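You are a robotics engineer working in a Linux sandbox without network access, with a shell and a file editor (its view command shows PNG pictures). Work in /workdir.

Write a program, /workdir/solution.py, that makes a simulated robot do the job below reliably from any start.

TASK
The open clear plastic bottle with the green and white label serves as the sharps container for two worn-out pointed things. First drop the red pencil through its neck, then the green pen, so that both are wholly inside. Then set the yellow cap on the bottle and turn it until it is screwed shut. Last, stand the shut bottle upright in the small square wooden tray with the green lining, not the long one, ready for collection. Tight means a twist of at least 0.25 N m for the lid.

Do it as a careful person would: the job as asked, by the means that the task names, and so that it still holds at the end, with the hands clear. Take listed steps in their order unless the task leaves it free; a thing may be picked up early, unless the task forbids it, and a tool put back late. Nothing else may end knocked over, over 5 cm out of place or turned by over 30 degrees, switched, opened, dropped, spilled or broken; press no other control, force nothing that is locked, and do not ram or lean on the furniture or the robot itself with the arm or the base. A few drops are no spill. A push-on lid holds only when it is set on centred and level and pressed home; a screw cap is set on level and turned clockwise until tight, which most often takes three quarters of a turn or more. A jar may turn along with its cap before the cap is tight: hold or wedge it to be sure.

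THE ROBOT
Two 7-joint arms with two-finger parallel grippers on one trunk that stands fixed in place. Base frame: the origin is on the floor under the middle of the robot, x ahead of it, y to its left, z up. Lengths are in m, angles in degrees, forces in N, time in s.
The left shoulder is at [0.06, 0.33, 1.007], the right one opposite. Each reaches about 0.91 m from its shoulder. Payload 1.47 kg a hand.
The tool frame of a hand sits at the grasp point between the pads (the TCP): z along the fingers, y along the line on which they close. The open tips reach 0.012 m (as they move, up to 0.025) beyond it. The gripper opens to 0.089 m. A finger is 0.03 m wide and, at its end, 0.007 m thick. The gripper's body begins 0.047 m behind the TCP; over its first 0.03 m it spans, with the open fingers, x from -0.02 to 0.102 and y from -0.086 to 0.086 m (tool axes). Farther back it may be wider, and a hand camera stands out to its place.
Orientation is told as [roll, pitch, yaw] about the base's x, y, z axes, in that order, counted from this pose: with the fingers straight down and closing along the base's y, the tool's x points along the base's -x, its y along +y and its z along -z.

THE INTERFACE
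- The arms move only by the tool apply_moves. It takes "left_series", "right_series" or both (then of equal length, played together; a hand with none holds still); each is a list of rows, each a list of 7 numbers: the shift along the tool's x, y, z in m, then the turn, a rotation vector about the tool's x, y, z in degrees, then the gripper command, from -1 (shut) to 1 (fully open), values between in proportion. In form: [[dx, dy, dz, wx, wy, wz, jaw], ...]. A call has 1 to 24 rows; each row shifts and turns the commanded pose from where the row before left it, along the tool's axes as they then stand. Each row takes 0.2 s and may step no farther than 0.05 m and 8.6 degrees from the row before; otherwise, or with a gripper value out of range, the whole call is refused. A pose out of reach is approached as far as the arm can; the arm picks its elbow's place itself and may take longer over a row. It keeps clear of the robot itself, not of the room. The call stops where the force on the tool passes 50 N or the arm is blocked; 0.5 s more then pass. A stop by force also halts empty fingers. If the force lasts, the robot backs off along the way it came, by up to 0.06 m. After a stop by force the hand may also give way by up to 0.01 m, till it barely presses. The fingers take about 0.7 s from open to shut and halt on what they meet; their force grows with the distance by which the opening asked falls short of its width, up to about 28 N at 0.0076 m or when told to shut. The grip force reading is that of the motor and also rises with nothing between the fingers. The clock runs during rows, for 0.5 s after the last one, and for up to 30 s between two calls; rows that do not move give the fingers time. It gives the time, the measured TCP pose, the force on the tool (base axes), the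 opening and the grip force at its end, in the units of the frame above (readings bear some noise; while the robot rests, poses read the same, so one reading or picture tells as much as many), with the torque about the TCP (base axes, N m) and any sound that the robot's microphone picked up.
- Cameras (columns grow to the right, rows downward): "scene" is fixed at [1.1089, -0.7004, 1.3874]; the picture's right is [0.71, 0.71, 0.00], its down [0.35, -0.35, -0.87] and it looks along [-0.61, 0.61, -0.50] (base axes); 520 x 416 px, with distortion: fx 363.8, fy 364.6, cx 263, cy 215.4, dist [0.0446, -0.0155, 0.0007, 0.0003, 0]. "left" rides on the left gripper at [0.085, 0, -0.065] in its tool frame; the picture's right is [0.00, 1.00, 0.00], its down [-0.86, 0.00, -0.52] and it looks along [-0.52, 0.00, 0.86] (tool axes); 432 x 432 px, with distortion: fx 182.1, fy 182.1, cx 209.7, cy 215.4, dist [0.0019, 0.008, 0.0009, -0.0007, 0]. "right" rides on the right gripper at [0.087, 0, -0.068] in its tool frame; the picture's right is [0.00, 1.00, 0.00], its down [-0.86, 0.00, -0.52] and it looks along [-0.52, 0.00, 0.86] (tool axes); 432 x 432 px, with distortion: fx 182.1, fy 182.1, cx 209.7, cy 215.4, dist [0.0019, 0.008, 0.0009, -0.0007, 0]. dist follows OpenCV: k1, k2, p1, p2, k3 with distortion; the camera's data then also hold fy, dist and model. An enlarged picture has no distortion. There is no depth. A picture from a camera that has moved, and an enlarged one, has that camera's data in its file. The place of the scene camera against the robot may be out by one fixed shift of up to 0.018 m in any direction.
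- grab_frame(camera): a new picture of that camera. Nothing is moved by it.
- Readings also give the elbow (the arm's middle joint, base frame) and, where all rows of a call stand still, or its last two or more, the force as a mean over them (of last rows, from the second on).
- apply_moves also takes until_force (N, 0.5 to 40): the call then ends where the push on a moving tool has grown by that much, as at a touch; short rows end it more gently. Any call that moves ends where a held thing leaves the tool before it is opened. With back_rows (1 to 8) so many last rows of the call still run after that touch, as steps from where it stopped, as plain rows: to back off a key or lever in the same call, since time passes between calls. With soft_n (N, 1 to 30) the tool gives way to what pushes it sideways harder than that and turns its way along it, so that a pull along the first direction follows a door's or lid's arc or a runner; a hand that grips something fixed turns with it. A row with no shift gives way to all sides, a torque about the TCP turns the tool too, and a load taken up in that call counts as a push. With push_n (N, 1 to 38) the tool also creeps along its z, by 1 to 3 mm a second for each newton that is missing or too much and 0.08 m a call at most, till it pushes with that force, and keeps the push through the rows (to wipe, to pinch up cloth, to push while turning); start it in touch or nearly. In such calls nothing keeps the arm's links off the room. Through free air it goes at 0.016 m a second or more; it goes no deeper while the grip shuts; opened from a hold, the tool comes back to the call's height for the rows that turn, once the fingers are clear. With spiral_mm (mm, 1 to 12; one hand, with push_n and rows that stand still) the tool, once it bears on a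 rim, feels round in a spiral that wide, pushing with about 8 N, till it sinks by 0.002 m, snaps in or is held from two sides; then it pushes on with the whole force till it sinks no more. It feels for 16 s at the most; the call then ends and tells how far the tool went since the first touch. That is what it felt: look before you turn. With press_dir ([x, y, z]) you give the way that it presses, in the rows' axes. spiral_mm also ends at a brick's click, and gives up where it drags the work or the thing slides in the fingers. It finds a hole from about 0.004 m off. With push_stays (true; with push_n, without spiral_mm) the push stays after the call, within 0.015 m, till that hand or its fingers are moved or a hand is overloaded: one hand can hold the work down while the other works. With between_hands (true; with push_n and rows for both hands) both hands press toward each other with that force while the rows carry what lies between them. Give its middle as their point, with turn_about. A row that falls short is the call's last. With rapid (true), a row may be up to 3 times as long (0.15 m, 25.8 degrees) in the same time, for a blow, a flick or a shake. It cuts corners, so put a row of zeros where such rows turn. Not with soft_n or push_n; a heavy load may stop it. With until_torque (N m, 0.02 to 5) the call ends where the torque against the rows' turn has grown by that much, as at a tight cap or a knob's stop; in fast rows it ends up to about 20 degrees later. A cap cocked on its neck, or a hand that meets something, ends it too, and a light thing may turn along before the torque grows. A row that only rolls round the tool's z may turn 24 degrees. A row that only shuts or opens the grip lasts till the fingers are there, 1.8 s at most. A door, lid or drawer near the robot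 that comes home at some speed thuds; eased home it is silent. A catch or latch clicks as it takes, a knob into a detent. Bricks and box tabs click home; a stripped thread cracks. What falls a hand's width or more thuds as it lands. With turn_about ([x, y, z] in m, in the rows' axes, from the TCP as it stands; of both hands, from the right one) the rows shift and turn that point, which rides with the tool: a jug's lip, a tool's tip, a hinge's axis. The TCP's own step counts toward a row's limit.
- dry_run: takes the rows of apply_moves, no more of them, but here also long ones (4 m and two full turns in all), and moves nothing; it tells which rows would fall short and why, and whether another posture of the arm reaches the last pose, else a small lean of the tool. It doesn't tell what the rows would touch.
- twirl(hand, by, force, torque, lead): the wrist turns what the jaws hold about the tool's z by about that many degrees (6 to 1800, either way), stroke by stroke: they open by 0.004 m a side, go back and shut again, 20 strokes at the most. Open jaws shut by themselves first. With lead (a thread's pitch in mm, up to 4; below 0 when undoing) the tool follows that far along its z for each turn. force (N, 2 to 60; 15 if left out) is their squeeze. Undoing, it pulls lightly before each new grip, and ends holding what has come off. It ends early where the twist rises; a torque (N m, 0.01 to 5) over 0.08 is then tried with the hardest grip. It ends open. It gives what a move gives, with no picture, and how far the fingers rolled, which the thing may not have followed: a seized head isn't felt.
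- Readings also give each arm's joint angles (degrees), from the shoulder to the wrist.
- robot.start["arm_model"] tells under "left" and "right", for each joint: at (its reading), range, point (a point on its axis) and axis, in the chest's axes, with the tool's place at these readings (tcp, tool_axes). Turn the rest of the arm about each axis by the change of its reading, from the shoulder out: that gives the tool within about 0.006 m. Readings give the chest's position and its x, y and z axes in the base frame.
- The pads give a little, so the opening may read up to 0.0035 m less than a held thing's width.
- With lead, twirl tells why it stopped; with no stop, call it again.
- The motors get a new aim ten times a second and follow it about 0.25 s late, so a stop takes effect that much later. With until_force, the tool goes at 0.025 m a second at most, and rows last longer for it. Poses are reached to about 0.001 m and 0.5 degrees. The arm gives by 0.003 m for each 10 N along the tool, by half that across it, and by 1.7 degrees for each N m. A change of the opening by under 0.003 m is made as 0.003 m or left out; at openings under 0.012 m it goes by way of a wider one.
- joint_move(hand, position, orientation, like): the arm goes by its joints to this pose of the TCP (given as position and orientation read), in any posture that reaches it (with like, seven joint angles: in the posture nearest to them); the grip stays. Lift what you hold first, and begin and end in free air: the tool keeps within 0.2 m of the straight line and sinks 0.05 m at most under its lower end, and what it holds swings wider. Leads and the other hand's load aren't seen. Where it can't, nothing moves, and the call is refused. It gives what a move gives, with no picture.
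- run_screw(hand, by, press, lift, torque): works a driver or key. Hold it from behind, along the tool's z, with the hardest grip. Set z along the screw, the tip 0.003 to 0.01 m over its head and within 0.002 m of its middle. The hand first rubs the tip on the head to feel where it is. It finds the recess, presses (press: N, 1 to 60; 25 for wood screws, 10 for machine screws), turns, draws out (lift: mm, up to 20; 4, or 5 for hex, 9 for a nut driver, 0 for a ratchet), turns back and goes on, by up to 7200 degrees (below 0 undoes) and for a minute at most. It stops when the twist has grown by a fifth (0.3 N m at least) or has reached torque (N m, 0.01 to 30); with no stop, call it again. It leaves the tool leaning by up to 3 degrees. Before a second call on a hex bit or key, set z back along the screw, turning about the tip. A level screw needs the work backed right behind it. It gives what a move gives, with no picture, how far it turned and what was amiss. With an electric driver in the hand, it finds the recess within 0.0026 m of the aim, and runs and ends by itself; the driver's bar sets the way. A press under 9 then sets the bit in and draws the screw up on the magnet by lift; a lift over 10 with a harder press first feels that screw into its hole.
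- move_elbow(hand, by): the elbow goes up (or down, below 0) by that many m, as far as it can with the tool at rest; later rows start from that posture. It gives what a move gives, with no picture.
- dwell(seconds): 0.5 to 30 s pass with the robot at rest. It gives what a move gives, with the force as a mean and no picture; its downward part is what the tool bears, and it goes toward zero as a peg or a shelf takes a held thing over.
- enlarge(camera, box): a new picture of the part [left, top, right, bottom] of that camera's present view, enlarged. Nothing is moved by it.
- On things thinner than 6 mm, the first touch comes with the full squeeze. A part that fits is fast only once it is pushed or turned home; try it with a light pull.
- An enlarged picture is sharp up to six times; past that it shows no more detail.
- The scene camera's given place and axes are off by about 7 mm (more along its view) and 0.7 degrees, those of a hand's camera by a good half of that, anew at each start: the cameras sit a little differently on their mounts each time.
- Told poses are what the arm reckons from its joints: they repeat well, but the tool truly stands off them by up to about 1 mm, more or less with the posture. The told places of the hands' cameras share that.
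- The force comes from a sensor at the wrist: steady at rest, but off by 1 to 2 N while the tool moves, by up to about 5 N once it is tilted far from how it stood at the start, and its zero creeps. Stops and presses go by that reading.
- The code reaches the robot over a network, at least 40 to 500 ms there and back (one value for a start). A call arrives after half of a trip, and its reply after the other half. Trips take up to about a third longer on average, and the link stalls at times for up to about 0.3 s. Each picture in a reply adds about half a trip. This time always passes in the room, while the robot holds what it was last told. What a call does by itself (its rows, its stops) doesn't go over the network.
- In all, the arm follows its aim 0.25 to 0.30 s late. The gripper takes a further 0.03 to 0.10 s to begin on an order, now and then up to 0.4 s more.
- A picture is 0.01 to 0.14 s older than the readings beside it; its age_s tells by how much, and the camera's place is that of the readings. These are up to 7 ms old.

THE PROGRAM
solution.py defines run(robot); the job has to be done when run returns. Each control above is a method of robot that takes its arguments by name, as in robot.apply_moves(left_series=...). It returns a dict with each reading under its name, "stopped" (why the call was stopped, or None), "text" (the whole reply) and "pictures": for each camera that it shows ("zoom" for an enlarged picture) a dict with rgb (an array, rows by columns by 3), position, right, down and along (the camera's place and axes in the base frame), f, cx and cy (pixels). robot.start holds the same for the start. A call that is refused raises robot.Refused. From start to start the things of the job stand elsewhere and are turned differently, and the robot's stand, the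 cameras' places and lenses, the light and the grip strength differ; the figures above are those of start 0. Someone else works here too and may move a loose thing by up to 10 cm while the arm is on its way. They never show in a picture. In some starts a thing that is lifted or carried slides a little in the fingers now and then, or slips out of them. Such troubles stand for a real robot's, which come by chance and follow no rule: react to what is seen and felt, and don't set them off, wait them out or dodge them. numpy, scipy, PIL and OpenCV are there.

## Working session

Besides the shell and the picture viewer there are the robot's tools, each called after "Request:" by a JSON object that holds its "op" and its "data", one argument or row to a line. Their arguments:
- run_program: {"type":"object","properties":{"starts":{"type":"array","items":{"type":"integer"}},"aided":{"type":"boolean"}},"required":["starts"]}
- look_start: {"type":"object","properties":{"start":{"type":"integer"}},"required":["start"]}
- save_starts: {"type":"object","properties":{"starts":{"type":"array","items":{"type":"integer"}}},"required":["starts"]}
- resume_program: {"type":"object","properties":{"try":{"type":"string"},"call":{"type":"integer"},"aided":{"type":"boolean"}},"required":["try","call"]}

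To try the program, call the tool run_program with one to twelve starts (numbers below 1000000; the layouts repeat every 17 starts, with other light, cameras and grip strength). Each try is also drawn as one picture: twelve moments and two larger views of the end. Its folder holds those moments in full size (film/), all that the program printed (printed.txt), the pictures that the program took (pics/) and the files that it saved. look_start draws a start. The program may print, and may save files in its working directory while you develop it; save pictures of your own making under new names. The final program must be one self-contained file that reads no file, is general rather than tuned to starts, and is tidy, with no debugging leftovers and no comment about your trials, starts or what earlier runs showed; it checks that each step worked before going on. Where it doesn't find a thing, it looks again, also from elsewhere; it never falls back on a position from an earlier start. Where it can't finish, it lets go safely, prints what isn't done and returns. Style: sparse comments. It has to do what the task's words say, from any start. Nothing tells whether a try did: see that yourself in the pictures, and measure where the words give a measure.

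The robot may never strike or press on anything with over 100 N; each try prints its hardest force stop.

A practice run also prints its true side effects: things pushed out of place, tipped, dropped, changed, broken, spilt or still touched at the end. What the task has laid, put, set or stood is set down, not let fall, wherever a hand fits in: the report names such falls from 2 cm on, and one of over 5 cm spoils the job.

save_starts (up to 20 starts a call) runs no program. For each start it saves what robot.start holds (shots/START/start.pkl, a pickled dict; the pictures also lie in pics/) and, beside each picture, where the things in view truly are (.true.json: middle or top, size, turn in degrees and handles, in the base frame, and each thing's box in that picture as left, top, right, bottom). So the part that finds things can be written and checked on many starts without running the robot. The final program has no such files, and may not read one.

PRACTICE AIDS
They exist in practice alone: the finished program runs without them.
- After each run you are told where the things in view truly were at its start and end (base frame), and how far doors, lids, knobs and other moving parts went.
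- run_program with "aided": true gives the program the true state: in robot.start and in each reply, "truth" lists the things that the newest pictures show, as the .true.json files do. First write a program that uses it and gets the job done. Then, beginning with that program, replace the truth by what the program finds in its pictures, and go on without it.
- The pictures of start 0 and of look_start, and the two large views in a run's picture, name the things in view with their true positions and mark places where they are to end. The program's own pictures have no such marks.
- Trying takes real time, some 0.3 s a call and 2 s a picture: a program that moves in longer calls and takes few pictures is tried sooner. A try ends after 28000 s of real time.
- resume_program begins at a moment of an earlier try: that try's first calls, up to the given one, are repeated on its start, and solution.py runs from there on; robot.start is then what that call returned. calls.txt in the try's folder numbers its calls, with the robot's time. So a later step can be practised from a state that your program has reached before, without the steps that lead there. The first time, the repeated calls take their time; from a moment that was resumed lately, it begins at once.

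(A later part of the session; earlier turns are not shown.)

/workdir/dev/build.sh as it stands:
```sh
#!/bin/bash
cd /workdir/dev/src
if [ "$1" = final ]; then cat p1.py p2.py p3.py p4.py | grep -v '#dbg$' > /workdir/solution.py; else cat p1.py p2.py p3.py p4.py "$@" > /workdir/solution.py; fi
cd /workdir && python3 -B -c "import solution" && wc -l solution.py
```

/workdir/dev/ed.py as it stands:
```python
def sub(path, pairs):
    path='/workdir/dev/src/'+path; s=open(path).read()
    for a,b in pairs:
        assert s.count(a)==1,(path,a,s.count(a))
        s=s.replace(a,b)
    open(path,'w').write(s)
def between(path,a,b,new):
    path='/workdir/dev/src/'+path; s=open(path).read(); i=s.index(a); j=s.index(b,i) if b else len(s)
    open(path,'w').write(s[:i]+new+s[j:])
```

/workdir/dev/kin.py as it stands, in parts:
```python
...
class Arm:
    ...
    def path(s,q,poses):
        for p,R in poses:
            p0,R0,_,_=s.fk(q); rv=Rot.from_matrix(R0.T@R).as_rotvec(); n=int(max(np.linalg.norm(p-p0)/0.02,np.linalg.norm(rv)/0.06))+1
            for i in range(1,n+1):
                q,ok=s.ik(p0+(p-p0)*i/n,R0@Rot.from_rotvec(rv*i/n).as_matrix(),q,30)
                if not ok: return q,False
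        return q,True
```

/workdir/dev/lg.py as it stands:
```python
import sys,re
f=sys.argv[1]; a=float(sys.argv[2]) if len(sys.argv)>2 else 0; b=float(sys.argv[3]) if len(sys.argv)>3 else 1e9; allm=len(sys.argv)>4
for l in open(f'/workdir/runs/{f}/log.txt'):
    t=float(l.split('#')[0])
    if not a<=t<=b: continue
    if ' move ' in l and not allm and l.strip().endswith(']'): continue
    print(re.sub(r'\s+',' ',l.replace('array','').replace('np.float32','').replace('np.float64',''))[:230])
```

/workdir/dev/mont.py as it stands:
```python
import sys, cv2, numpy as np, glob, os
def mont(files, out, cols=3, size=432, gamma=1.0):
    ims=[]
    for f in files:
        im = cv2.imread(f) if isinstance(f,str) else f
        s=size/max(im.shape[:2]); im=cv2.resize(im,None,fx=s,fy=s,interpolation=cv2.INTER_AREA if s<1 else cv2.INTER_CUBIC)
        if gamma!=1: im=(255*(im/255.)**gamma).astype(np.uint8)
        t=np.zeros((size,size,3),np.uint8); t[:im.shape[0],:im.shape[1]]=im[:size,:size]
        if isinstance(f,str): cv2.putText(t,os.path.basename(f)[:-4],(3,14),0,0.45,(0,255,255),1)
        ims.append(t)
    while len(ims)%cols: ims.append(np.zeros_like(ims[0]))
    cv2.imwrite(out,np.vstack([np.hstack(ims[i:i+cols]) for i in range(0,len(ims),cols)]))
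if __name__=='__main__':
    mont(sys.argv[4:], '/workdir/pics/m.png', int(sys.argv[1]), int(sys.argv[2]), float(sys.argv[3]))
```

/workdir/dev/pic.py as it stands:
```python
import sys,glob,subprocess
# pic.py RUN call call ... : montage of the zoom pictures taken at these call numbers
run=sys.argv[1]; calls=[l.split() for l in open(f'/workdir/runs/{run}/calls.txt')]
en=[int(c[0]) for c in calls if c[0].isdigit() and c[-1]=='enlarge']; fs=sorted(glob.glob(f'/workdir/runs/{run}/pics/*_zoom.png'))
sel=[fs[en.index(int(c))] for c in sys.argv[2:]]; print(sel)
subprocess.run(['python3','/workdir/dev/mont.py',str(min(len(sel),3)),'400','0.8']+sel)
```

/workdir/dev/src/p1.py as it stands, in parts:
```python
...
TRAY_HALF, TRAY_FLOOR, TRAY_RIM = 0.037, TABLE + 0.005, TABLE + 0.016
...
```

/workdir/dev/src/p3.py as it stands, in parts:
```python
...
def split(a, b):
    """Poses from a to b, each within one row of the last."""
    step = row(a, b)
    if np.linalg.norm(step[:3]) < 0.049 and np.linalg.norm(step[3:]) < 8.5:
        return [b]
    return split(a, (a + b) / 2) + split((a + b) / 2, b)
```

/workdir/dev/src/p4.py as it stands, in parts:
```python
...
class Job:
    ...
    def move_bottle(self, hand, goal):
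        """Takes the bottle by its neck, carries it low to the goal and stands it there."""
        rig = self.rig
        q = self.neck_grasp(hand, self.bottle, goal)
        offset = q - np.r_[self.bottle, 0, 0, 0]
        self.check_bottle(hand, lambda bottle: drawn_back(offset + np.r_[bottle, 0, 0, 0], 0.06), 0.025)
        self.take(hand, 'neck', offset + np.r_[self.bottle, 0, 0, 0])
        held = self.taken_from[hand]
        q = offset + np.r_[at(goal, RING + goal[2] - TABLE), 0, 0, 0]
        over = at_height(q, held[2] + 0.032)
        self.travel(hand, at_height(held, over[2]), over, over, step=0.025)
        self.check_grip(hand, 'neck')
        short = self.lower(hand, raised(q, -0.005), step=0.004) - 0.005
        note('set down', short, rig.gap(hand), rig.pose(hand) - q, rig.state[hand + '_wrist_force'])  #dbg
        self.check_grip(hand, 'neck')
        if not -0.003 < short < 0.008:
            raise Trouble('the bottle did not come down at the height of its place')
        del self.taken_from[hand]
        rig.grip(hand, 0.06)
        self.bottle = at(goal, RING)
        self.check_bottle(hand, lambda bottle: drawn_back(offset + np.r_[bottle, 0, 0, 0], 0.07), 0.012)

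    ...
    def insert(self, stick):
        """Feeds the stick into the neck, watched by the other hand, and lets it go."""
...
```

```bash
cd /workdir; python3 dev/lg.py 023_start89 30 146 | cut -c1-220; echo; python3 dev/lg.py 023_start84 0 90 | cut -c1-220
```

```text
30.7#19 near left bottle 0.012 [0.5354 0.1309 0.9475] (([0.4065]), (0.4878358840942383), (0.0)) 0.8666666666666667 0.00021679982711664825 
30.7#19 calib left [ 4.3 2.5 -4.9] [ 0.05 0.02 -0.14] cost 4.9 [0.5363 0.1347 0.9475] [-0.2 -0.1 0.1 0.3 -0.1 0.1 -0.2 0.2 -0.3] 
39.3#23 stick pencil (([ 0.7099, -0.0485, 0.7538]), ([0.8123, 0.5832, 0. ])) [(1.0, 1.61), (1.0, -0.43), (0.62, -3.13), (0.62, -0.1)] 
41.6#25 stick pencil (([ 0.7099, -0.0485, 0.7538]), ([0.8118, 0.5839, 0. ])) [(0.98, 1.37), (0.98, -0.53), (0.6, 0.0), (0.6, 0.0)] 
47.6#29 took pencil 0.0 [ 0.0003 0.0012 0.004 0.1763 0.0363 -0.2206] [-0.5, 0.0, 4.7] 
47.6#29 TROUBLE drop the pencil in the pencil is not in the fingers 
67.6#44 survey [0.5369 0.1341 0.9475] (([0.205 , 0.0257, 0.231 , 0. ]), (0.5079318813979625), (0.17796025872230525)) 
78.1#47 near left bottle 0.012 [0.5376 0.1348 0.9475] (([0.3932]), (0.47186751365661617), (0.0)) 0.8666666666666667 0.0009810912640047056 
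86.7#51 stick pencil (([ 0.71 , -0.0474, 0.7538]), ([0.8106, 0.5857, 0. ])) [(1.0, 1.6), (1.0, -0.49), (0.62, -3.04), (0.62, -0.06)] 
89.0#53 stick pencil (([ 0.7101, -0.0479, 0.7538]), ([0.8104, 0.5859, 0. ])) [(0.99, 1.36), (0.99, -0.54), (0.6, 0.0), (0.6, 0.0)] 
95.3#57 took pencil 0.0 [-0.0004 -0. -0.0004 0.0344 0.0363 -0.2206] [-0.2, 0.0, 0.1] 
95.3#57 TROUBLE drop the pencil in the pencil is not in the fingers 
114.9#72 survey [0.5369 0.1339 0.9475] (([0.183 , 0. , 0.2145, 0. ]), (0.4403701543807983), (0.17598863840103152)) 
126.4#75 near left bottle 0.012 [0.5368 0.1355 0.9475] (([0.4092]), (0.491056752204895), (0.0)) 0.7777777777777778 0.000498802750869005 
136.7#79 stick pencil (([ 0.7358, -0.1148, 0.7538]), ([0.8262, 0.5634, 0. ])) [(1.0, 1.76), (1.0, -0.47), (0.65, -3.39), (0.65, -0.02)] 
139.0#81 stick pencil (([ 0.7362, -0.115 , 0.7538]), ([0.8262, 0.5633, 0. ])) [(1.0, 1.56), (1.0, -0.44), (0.65, -3.65), (0.65, 0.04)] 
145.6#85 took pencil 0.0067 [ 0.0001 -0.0002 0.0008 0.114 0.1955 -0.1085] [-0.1, 0.0, 0.4] 

8.3#10 survey [0.6019 0.0162 0.9475] (([0.2601, 0.2031, 0.2879, 0.2005]), (1.0091849595308304), (0.189826226234436)) 
23.5#14 near left bottle 0.012 [0.5928 0.025 0.9475] (([0.4275]), (0.5130200028419495), (0.0)) 1.0 0.0015504242320034728 
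25.0#16 near left bottle 0.012 [0.593 0.0245 0.9475] (([0.4032]), (0.4838666439056396), (0.0)) 0.8888888888888888 0.001638812966429651 
28.0#17 roll left 180 -0.1 
29.2#19 near left bottle 0.012 [0.6022 0.0268 0.9475] (([0.2968]), (0.3561795830726624), (0.0)) 0.9777777777777777 0.0014760956810496084 
32.3#21 near left bottle 0.012 [0.6025 0.0233 0.9475] (([0.3921]), (0.470465612411499), (0.0)) 0.8888888888888888 0.0014303300883092111 
32.3#21 calib left [ 1.1 -3.5 3.3] [ 0.09 0.04 -0.01] cost 2.1 [0.5974 0.0257 0.9475] [ 0. -0.1 0. -0. 0.1 0. -0. -0.1 -0. ] 
39.8#25 stick pencil (([ 0.7068, -0.1836, 0.7538]), ([0.2444, 0.9697, 0. ])) [(1.0, 1.72), (1.0, -0.55), (0.63, -3.23), (0.63, 0.02)] 
42.0#27 stick pencil (([ 0.7066, -0.1841, 0.7538]), ([0.2463, 0.9692, 0. ])) [(1.0, 1.72), (1.0, -0.36), (0.63, -3.55), (0.63, -0.08)] 
48.0#31 took pencil 0.0 [ 0.0004 -0.0002 0.0001 0.1585 -0.2179 0.364 ] [0.0, 0.0, 0.0] 
48.0#31 TROUBLE drop the pencil in the pencil is not in the fingers 
64.4#45 survey [0.5979 0.0218 0.9475] (([0.2775, 0.1959, 0.2898, 0.2367]), (1.057830074429512), (0.18562093377113342)) 
74.2#48 near left bottle 0.012 [0.5971 0.0259 0.9475] (([0.3996]), (0.47954599857330327), (0.0)) 0.9333333333333333 0.0008339459268460994 
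81.7#52 stick pencil (([ 0.638 , -0.1404, 0.7538]), ([0.1667, 0.986 , 0. ])) [(1.0, 1.95), (1.0, -0.63), (0.62, -3.55), (0.62, -0.17)] 
83.9#54 stick pencil (([ 0.6374, -0.1407, 0.7538]), ([0.1656, 0.9862, 0. ])) [(1.0, 1.89), (1.0, -0.33), (0.62, -3.77), (0.62, 0.02)] 
89.8#58 took pencil 0.0067 [-0.0004 -0. 0.0009 0.0294 0.2303 0.1642] [-0.4, 0.1, 2.2] 
```

```bash
cd /workdir; python3 dev/lg.py 023_start89 38 48 all | cut -c1-260; python3 dev/lg.py 023_start89 86 96 all | cut -c1-260; grep -h "took pen" runs/01[6-9]*/log.txt | sed 's/[][,]/ /g' | awk '{printf "%s gap %s dz %s fz %s\n",$3,$4,$7,$13}' | sort -k5 -g | tail -12;  python3 dev/pic.py 023_start89 25 53
```

```text
39.3#22 move right [0.633, -0.093, 0.906, 215.983, 0.0, 0.0] rows 4 miss [-0.5, 0.2, 0.0, 0.0, -0.4, 0.1] j [6, 34, 23, 82, -14, 67, -6] 
39.3#23 stick pencil (([ 0.7099, -0.0485, 0.7538]), ([0.8123, 0.5832, 0. ])) [(1.0, 1.61), (1.0, -0.43), (0.62, -3.13), (0.62, -0.1)] 
41.6#24 move right [0.641, -0.098, 0.821, 215.679, 0.0, 0.0] rows 3 miss [0.1, 0.3, -1.5, 0.2, 0.1, 0.1] j [6, 41, 21, 86, -16, 56, -5] 
41.6#25 stick pencil (([ 0.7099, -0.0485, 0.7538]), ([0.8118, 0.5839, 0. ])) [(0.98, 1.37), (0.98, -0.53), (0.6, 0.0), (0.6, 0.0)] 
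43.2#26 move right [0.641, -0.098, 0.796, 215.724, 0.0, 0.0] rows 1 miss [0.7, 0.0, 1.3, 0.2, 0.2, 0.1] j [6, 43, 20, 87, -17, 53, -4] 
45.1#27 move right [0.641, -0.098, 0.776, 215.724, 0.0, -0.0] rows 5 miss [-0.5, 0.0, -1.6, -0.3, 0.1, 0.1] j [7, 45, 19, 87, -17, 51, -4] 
46.3#28 move right [0.641, -0.098, 0.776, 215.724, 0.0, 0.0] rows 2 miss [-0.6, 0.3, 0.1, 0.2, -0.1, -0.3] j [7, 45, 19, 87, -18, 52, -4] 
47.6#29 took pencil 0.0 [ 0.0003 0.0012 0.004 0.1763 0.0363 -0.2206] [-0.5, 0.0, 4.7] 
47.6#29 TROUBLE drop the pencil in the pencil is not in the fingers 
86.7#50 move right [0.633, -0.092, 0.906, 216.085, 0.0, 0.0] rows 4 miss [-0.7, -1.0, -0.1, 0.1, 0.1, -0.3] j [4, 35, 26, 82, -16, 67, -4] 
86.7#51 stick pencil (([ 0.71 , -0.0474, 0.7538]), ([0.8106, 0.5857, 0. ])) [(1.0, 1.6), (1.0, -0.49), (0.62, -3.04), (0.62, -0.06)] 
89.0#52 move right [0.641, -0.097, 0.821, 215.85, 0.0, 0.0] rows 3 miss [0.2, 1.1, -0.7, -0.1, -0.1, 0.2] j [4, 42, 23, 86, -18, 57, -3] 
89.0#53 stick pencil (([ 0.7101, -0.0479, 0.7538]), ([0.8104, 0.5859, 0. ])) [(0.99, 1.36), (0.99, -0.54), (0.6, 0.0), (0.6, 0.0)] 
91.0#54 move right [0.641, -0.098, 0.796, 215.866, 0.0, 0.0] rows 1 miss [-0.5, -0.4, -0.2, -0.2, -0.1, 0.2] j [4, 44, 23, 86, -19, 54, -3] 
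92.6#55 move right [0.641, -0.098, 0.776, 215.866, 0.0, 0.0] rows 4 miss [0.5, -0.0, 0.7, 0.3, 0.0, 0.1] j [5, 46, 22, 86, -20, 52, -3] 
93.8#56 move right [0.641, -0.098, 0.776, 215.866, 0.0, 0.0] rows 2 miss [-0.5, 0.3, -0.3, 0.0, 0.0, -0.2] j [5, 45, 22, 87, -20, 52, -2] 
95.3#57 took pencil 0.0 [-0.0004 -0. -0.0004 0.0344 0.0363 -0.2206] [-0.2, 0.0, 0.1] 
95.3#57 TROUBLE drop the pencil in the pencil is not in the fingers 
pencil gap 0.0071 dz 0.0005 fz 0.1
pencil gap 0.0072 dz 0.0005 fz 0.2
pencil gap 0.0077 dz 0.0005 fz -0.1
pen gap 0.0119 dz 0.0006 fz 0.3
pencil gap 0.0068 dz 0.0006 fz 0.6
pencil gap 0.0072 dz 0.0006 fz 0.5
pencil gap 0.0073 dz 0.0006 fz 1.9
pen gap 0.0099 dz 0.0007 fz 0.3
pencil gap 0.0068 dz 0.0007 fz 0.1
pen gap 0.0125 dz 0.0008 fz 0.6
pen gap 0.012 dz 0.0009 fz 0.0
pen gap 0.01 dz 0.0019 fz 2.2
['/workdir/runs/023_start89/pics/030_zoom.png', '/workdir/runs/023_start89/pics/066_zoom.png']
```

View /workdir/pics/m.png

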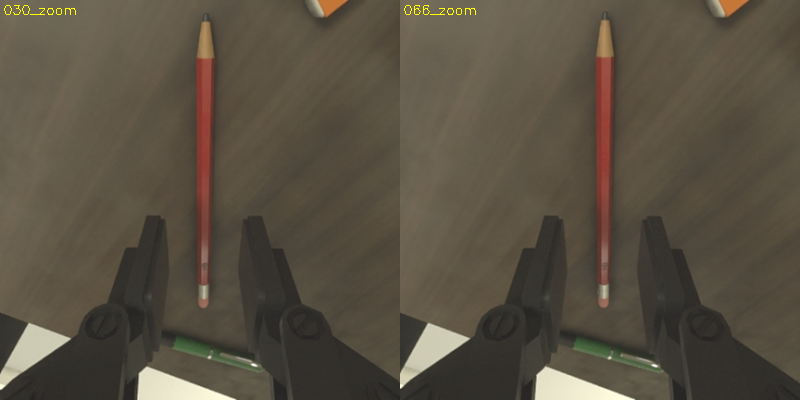

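```bash
cd /workdir; cat > solution.py <<'E'
def run(robot):
    s = robot.start
    print(s['text'][:900])
    for h in ('left', 'right'):
        robot.grab_frame(camera=h)
    robot.grab_frame(camera='scene')
E
```

```text
(no output)
```

Request:
{"op": "resume_program", "data": {
  "try": "022_start84",
  "call": 116
}}

```text
start 84: the program ran to its end; ended at 223 s after 3 calls; force stops 0; side effects: water is still touched; picture: runs/024_start84/film.png
truly, at the start (base frame, m): pencil middle [0.684, -0.268, 0.754], turned 76.0 degrees; water bottle middle [0.598, 0.025, 0.856], turned 36.0 degrees; pen middle [0.546, -0.123, 0.755], turned 51.0 degrees; weighing tray top [0.621, 0.209, 0.755], turned -105.0 degrees
truly, at the end (base frame, m): pencil middle [0.549, 0.018, 0.841], turned 35.0 degrees; water bottle middle [0.55, 0.024, 0.857], turned 45.0 degrees; pen middle [0.551, 0.03, 0.824], turned -142.0 degrees; weighing tray top [0.621, 0.209, 0.755], turned -105.0 degrees; lid middle [0.63, 0.12, 0.756], turned -90.0 degrees; weighing tray middle [0.621, 0.209, 0.758], turned -105.0 degrees; eraser middle [0.765, -0.135, 0.756], turned -15.0 degrees; score card middle [0.81, -0.04, 0.75], turned -86.0 degrees; clock minutes button middle [0.771, -0.209, 0.771], slid to -0.0 (shut 0.0, open 0.003); sponge middle [0.8, 0.265, 0.766]; clock start button middle [0.771, -0.248, 0.771], slid to -0.0 (shut 0.0, open 0.003); rubber stamp middle [0.92, 0.09, 0.789], turned -80.0 degrees; clock rocker middle [0.819, -0.27, 0.813], turned to -6.0 degrees (shut -6.0, open 6.0); clock reset button middle [0.771, -0.287, 0.771], slid to -0.0 (shut 0.0, open 0.003)
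truly, parts that move: clock rocker turns from -6 (shut) to 6 (open) degrees: -6 at the start, -6 to -6 on the way, -6 at the end; battery lid turns from 0 (shut) to 88 (open) degrees: -0 at the start, -0 to -0 on the way, -0 at the end; battery lid catch slides from 0 (shut) to 9 (open) mm: 0 at the start, 0 to 0 on the way, 0 at the end; ink pad lid turns from 0 (shut) to 130 (open) degrees: -0 at the start, -0 to -0 on the way, -0 at the end; clock minutes button slides from 0 (shut) to 3 (open) mm: -0 at the start, -0 to -0 on the way, -0 at the end; clock start button slides from 0 (shut) to 3 (open) mm: -0 at the start, -0 to -0 on the way, -0 at the end; clock reset button slides from 0 (shut) to 3 (open) mm: -0 at the start, -0 to -0 on the way, -0 at the end
time: 221.9
left_position: [0.542, 0.0266, 0.9842]
left_orientation: [0.0, 12.3, 150.1]
left_wrist_force: [1.0, -0.3, 0.2]
left_ft_torque: [0.06, 0.09, 0.0]
left_finger_gap: 0.024
left_grasp_force: 27.8
left_joint angles: [-25.1, 19.8, 64.7, 105.3, -23.5, 55.4, 18.1]
left_elbow: [0.1889, 0.3381, 1.2749]
right_position: [0.4197, -0.4302, 1.1303]
right_orientation: [-0.4, 0.2, -45.7]
right_wrist_force: [-0.1, -0.1, 0.4]
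right_ft_torque: [0.02, 0.0, -0.02]
right_finger_gap: 0.0397
right_grasp_force: 0.1
right_joint angles: [-57.1, -22.9, 31.8, 108.5, 11.5, 91.5, -161.4]
right_elbow: [0.0429, -0.2541, 1.294]
left joints allow a turn about the tool's z of: [210.0, -160.0]
chest position: [0.0001, -0.0002, 1.007]
chest axes: [[1.0, 0.0, 0.0], [0.0, 1.0, 0.0], [0.0, 0.0, 1.0]]
stopped in row 5 (left hand): the force on the tool changed by as much as was asked; the commanded pose now lies on the
```

```bash
cd /workdir; cp dev/final_v6.py solution.py; ls runs | tail -3; ls runs/024*/pics | tail
```

```text
023_start84
023_start89
024_start84
145_left.json
145_left.png
146_right.json
146_right.png
148_scene.json
148_scene.png
```

```bash
cd /workdir; python3 dev/mont.py 3 480 0.8 runs/024_start84/pics/145_left.png runs/024_start84/pics/146_right.png runs/024_start84/pics/148_scene.png; grep -h "set down" runs/0*/log.txt | awk '{print $4, $5}' | sort -g | awk '{printf "%.4f/%s ",$1,$2}'
```

```text
-0.0044/0.0309 -0.0013/0.0255 -0.0010/0.0255 -0.0008/0.0311 -0.0008/0.0261 -0.0007/0.0312 -0.0007/0.0255 -0.0005/0.0308 -0.0005/0.0313 -0.0005/0.026 -0.0004/0.0307 -0.0004/0.026 -0.0004/0.0261 -0.0004/0.0312 -0.0003/0.0307 -0.0003/0.0307 -0.0003/0.0311 -0.0003/0.0312 -0.0003/0.0312 -0.0003/0.0314 -0.0003/0.0256 -0.0003/0.0257 -0.0003/0.0266 -0.0002/0.0307 -0.0002/0.0309 -0.0002/0.0263 -0.0001/0.0307 -0.0001/0.0261 -0.0001/0.0307 -0.0001/0.0308 -0.0001/0.0308 -0.0001/0.0308 -0.0001/0.0312 -0.0001/0.0314 -0.0001/0.0261 -0.0001/0.0255 0.0000/0.0311 0.0000/0.0311 0.0000/0.0312 0.0000/0.0312 0.0000/0.0314 0.0000/0.0252 0.0000/0.0252 0.0000/0.0255 0.0000/0.0259 0.0000/0.0266 0.0000/0.0265 0.0001/0.0311 0.0001/0.0265 0.0001/0.0268 0.0001/0.0308 0.0002/0.0307 0.0002/0.0308 0.0002/0.0312 0.0002/0.0312 0.0002/0.0253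 0.0002/0.0256 0.0002/0.0267 0.0002/0.0267 0.0002/0.0268 0.0003/0.0312 0.0003/0.0312 0.0003/0.0312 0.0003/0.0312 0.0003/0.0253 0.0003/0.0259 0.0003/0.026 0.0003/0.0312 0.0004/0.0255 0.0004/0.0307 0.0004/0.0308 0.0004/0.0312 0.0004/0.0312 0.0004/0.0252 0.0004/0.0256 0.0004/0.0314 0.0005/0.0307 0.0005/0.031 0.0005/0.0312 0.0005/0.0312 0.0005/0.0256 0.0005/0.0257 0.0006/0.0308 0.0006/0.0312 0.0006/0.0312 0.0006/0.0269 0.0006/0.0255 0.0006/0.0261 0.0007/0.0252 0.0007/0.0307 0.0007/0.0312 0.0007/0.0312 0.0007/0.0255 0.0008/0.0308 0.0008/0.0312 0.0009/0.0312 0.0009/0.0308 0.0009/0.0312 0.0009/0.0312 0.0009/0.0266 0.0009/0.0269 0.0010/0.0308 0.0010/0.0308 0.0010/0.0256 0.0011/0.0312 0.0013/0.0267 
```

View /workdir/pics/m.png

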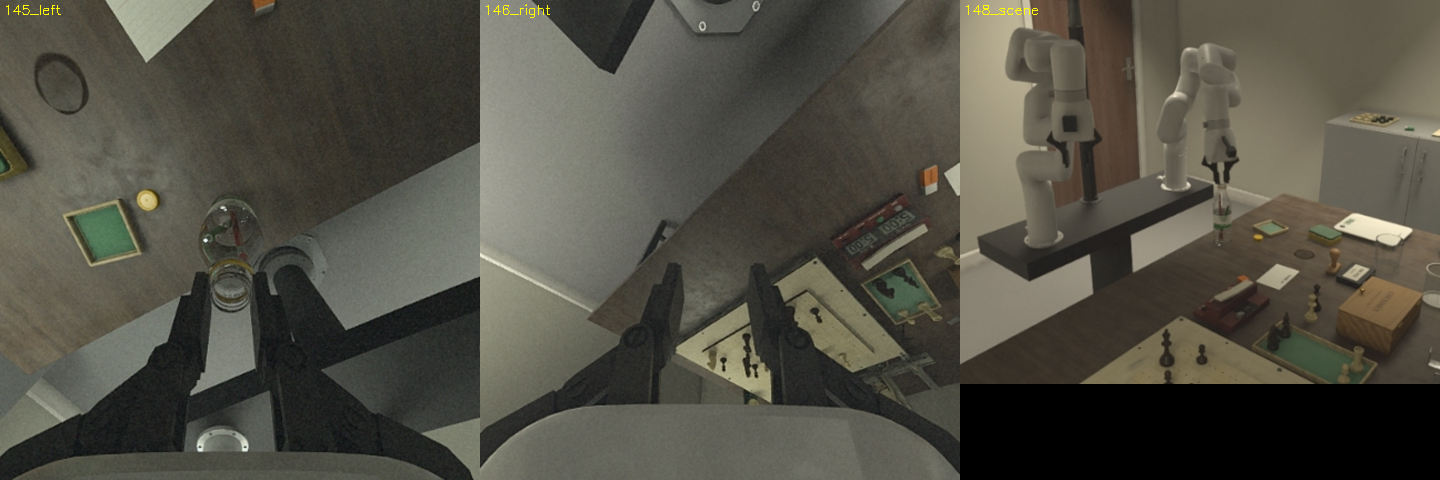

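```bash
cd /workdir; python3 - <<'E'
import sys; sys.path.insert(0,'dev')
from ed import *
sub('p4.py',[("""        if not -0.003 < short < 0.008:
""","""        # A bottle that has slid in the fingers touches down early, but so does one that meets the tray's rim.
        if not -0.003 < short < 0.027 or abs(goal[2] + short - TRAY_RIM) < 0.003:
""")])
E
python3 - <<'E'
import glob,re,numpy as np
rows=[]
for f in sorted(glob.glob('/workdir/runs/0*/log.txt')):
    if f.split('/')[-2][:3] in('021',) or int(f.split('/')[-2][:3])<12: continue
    for l in open(f):
        if ' took pen' in l:
            v=[float(x) for x in re.findall(r'-?\d+\.\d*(?:e-?\d+)?',l.split('took')[1])]
            rows.append((f.split('/')[-2],l.split()[2],v[0],v[3],v[-1]))
print(len(rows))
for r in rows:
    if r[2]<0.006 or r[4]>1.2 or r[3]>0.0012: print(r)
for n in ('pencil','pen'):
    a=np.array([r[2:] for r in rows if r[1]==n]); print(n,len(a),np.percentile(a,[5,25,50,75,95],axis=0).T)
E
grep -n "PINCH_HEIGHT" -r dev/*.py | head
```

```text
126
('012_start28', 'pencil', 0.0059, 0.0005, 0.6)
('013_start43', 'pencil', 0.0068, 0.001, 2.4)
('014_start24', 'pencil', 0.0072, 0.0002, 1.7)
('014_start28', 'pen', 0.0099, 0.002, 2.6)
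('014_start28', 'pen', 0.0099, 0.0013, 1.6)
('015_start56', 'pen', 0.0099, 0.0019, 3.1)
('015_start58', 'pen', 0.0048, -0.0004, 0.1)
('018_start57', 'pencil', 0.007, 0.0001, 2.7)
('018_start57', 'pen', 0.0118, 0.0003, 2.9)
('018_start57', 'pen', 0.01, 0.0004, 2.6)
('018_start66', 'pencil', 0.0073, 0.0006, 1.9)
('019_start72', 'pen', 0.01, 0.0019, 2.2)
('023_start84', 'pencil', 0.0, 0.0001, 0.0)
('023_start84', 'pencil', 0.0067, 0.0009, 2.2)
('023_start89', 'pencil', 0.0, 0.004, 4.7)
('023_start89', 'pencil', 0.0, -0.0004, 0.1)
pencil 62 [[ 5.920e-03  6.800e-03  7.000e-03  7.200e-03  7.600e-03]
 [-3.000e-04 -1.000e-04  2.000e-04  5.000e-04  8.950e-04]
 [-1.950e-01  2.500e-02  2.000e-01  5.000e-01  2.185e+00]]
pen 64 [[ 9.90e-03  1.04e-02  1.19e-02  1.20e-02  1.24e-02]
 [-7.00e-04 -2.00e-04  1.00e-04  4.00e-04  1.24e-03]
 [-3.00e-01  0.00e+00  1.00e-01  4.00e-01  2.54e+00]]
dev/final_v6.py:37:STICK_GRIP, PINCH_HEIGHT = 0.085, 0.0262
dev/final_v6.py:869:        point = at(tip - STICK_GRIP * way, TABLE + PINCH_HEIGHT)
dev/final_v6.py:875:        q[:3] = at(point, TABLE + np.abs(axes[2, :2]) @ FINGERTIP) - PINCH_HEIGHT * axes[:, 2]
dev/final_v6.py:972:        tip, way = np.array([STICK_GRIP, 0, PINCH_HEIGHT - stick.radius]), np.array([1.0, 0, 0])
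dev/p4_v2.py:283:        point = at(tip - STICK_GRIP * way, TABLE + PINCH_HEIGHT)
dev/p4_v2.py:345:        tip, way = np.array([STICK_GRIP, 0, PINCH_HEIGHT - stick.radius]), np.array([1.0, 0, 0])
dev/p4_v4.py:280:        point = at(tip - STICK_GRIP * way, TABLE + PINCH_HEIGHT)
dev/p4_v4.py:380:        tip, way = np.array([STICK_GRIP, 0, PINCH_HEIGHT - stick.radius]), np.array([1.0, 0, 0])
dev/p4_v5.py:299:        point = at(tip - STICK_GRIP * way, TABLE + PINCH_HEIGHT)
dev/p4_v5.py:399:        tip, way = np.array([STICK_GRIP, 0, PINCH_HEIGHT - stick.radius]), np.array([1.0, 0, 0])
```

```bash
cd /workdir; cat > solution.py <<'E'
def run(robot):
    jaw = 2 * 0.06 / 0.0889 - 1
    robot.apply_moves(left_series=[[0, 0, 0, 0, 0, 0, jaw]])
    robot.apply_moves(left_series=[[0, 0, -0.025, 0, 0, 0, jaw]] * 2)
    robot.dwell(seconds=2)
E
```

```text
(no output)
```

Request:
{"op": "resume_program", "data": {
  "try": "022_start84",
  "call": 116
}}

```text
start 84: the program ran to its end; ended at 227 s after 3 calls; force stops 0; side effects: none; picture: runs/025_start84/film.png
truly, at the start (base frame, m): pencil middle [0.684, -0.268, 0.754], turned 76.0 degrees; water bottle middle [0.598, 0.025, 0.856], turned 36.0 degrees; pen middle [0.546, -0.123, 0.755], turned 51.0 degrees; weighing tray top [0.621, 0.209, 0.755], turned -105.0 degrees
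truly, at the end (base frame, m): pencil middle [0.56, 0.02, 0.84], turned -178.0 degrees; water bottle middle [0.554, 0.022, 0.856], turned 45.0 degrees; pen middle [0.554, 0.03, 0.823], turned -149.0 degrees; weighing tray top [0.621, 0.209, 0.755], turned -105.0 degrees; lid middle [0.63, 0.12, 0.756], turned -90.0 degrees; weighing tray middle [0.621, 0.209, 0.758], turned -105.0 degrees; eraser middle [0.765, -0.135, 0.756], turned -15.0 degrees; score card middle [0.81, -0.04, 0.75], turned -86.0 degrees; clock minutes button middle [0.771, -0.209, 0.771], slid to -0.0 (shut 0.0, open 0.003); sponge middle [0.8, 0.265, 0.766]
truly, parts that move: clock minutes button slides from 0 (shut) to 3 (open) mm: -0 at the start, -0 to -0 on the way, -0 at the end; clock start button slides from 0 (shut) to 3 (open) mm: -0 at the start, -0 to -0 on the way, -0 at the end; clock rocker turns from -6 (shut) to 6 (open) degrees: -6 at the start, -6 to -6 on the way, -6 at the end; clock reset button slides from 0 (shut) to 3 (open) mm: -0 at the start, -0 to -0 on the way, -0 at the end
```

```bash
cd /workdir; dev/build.sh final; cp solution.py dev/final_v7.py; diff dev/final_v6.py dev/final_v7.py
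```

```text
1194 solution.py
808c808,809
<         if not -0.003 < short < 0.008:
---
>         # A bottle that has slid in the fingers touches down early, but so does one that meets the tray's rim.
>         if not -0.003 < short < 0.027 or abs(goal[2] + short - TRAY_RIM) < 0.003:
```

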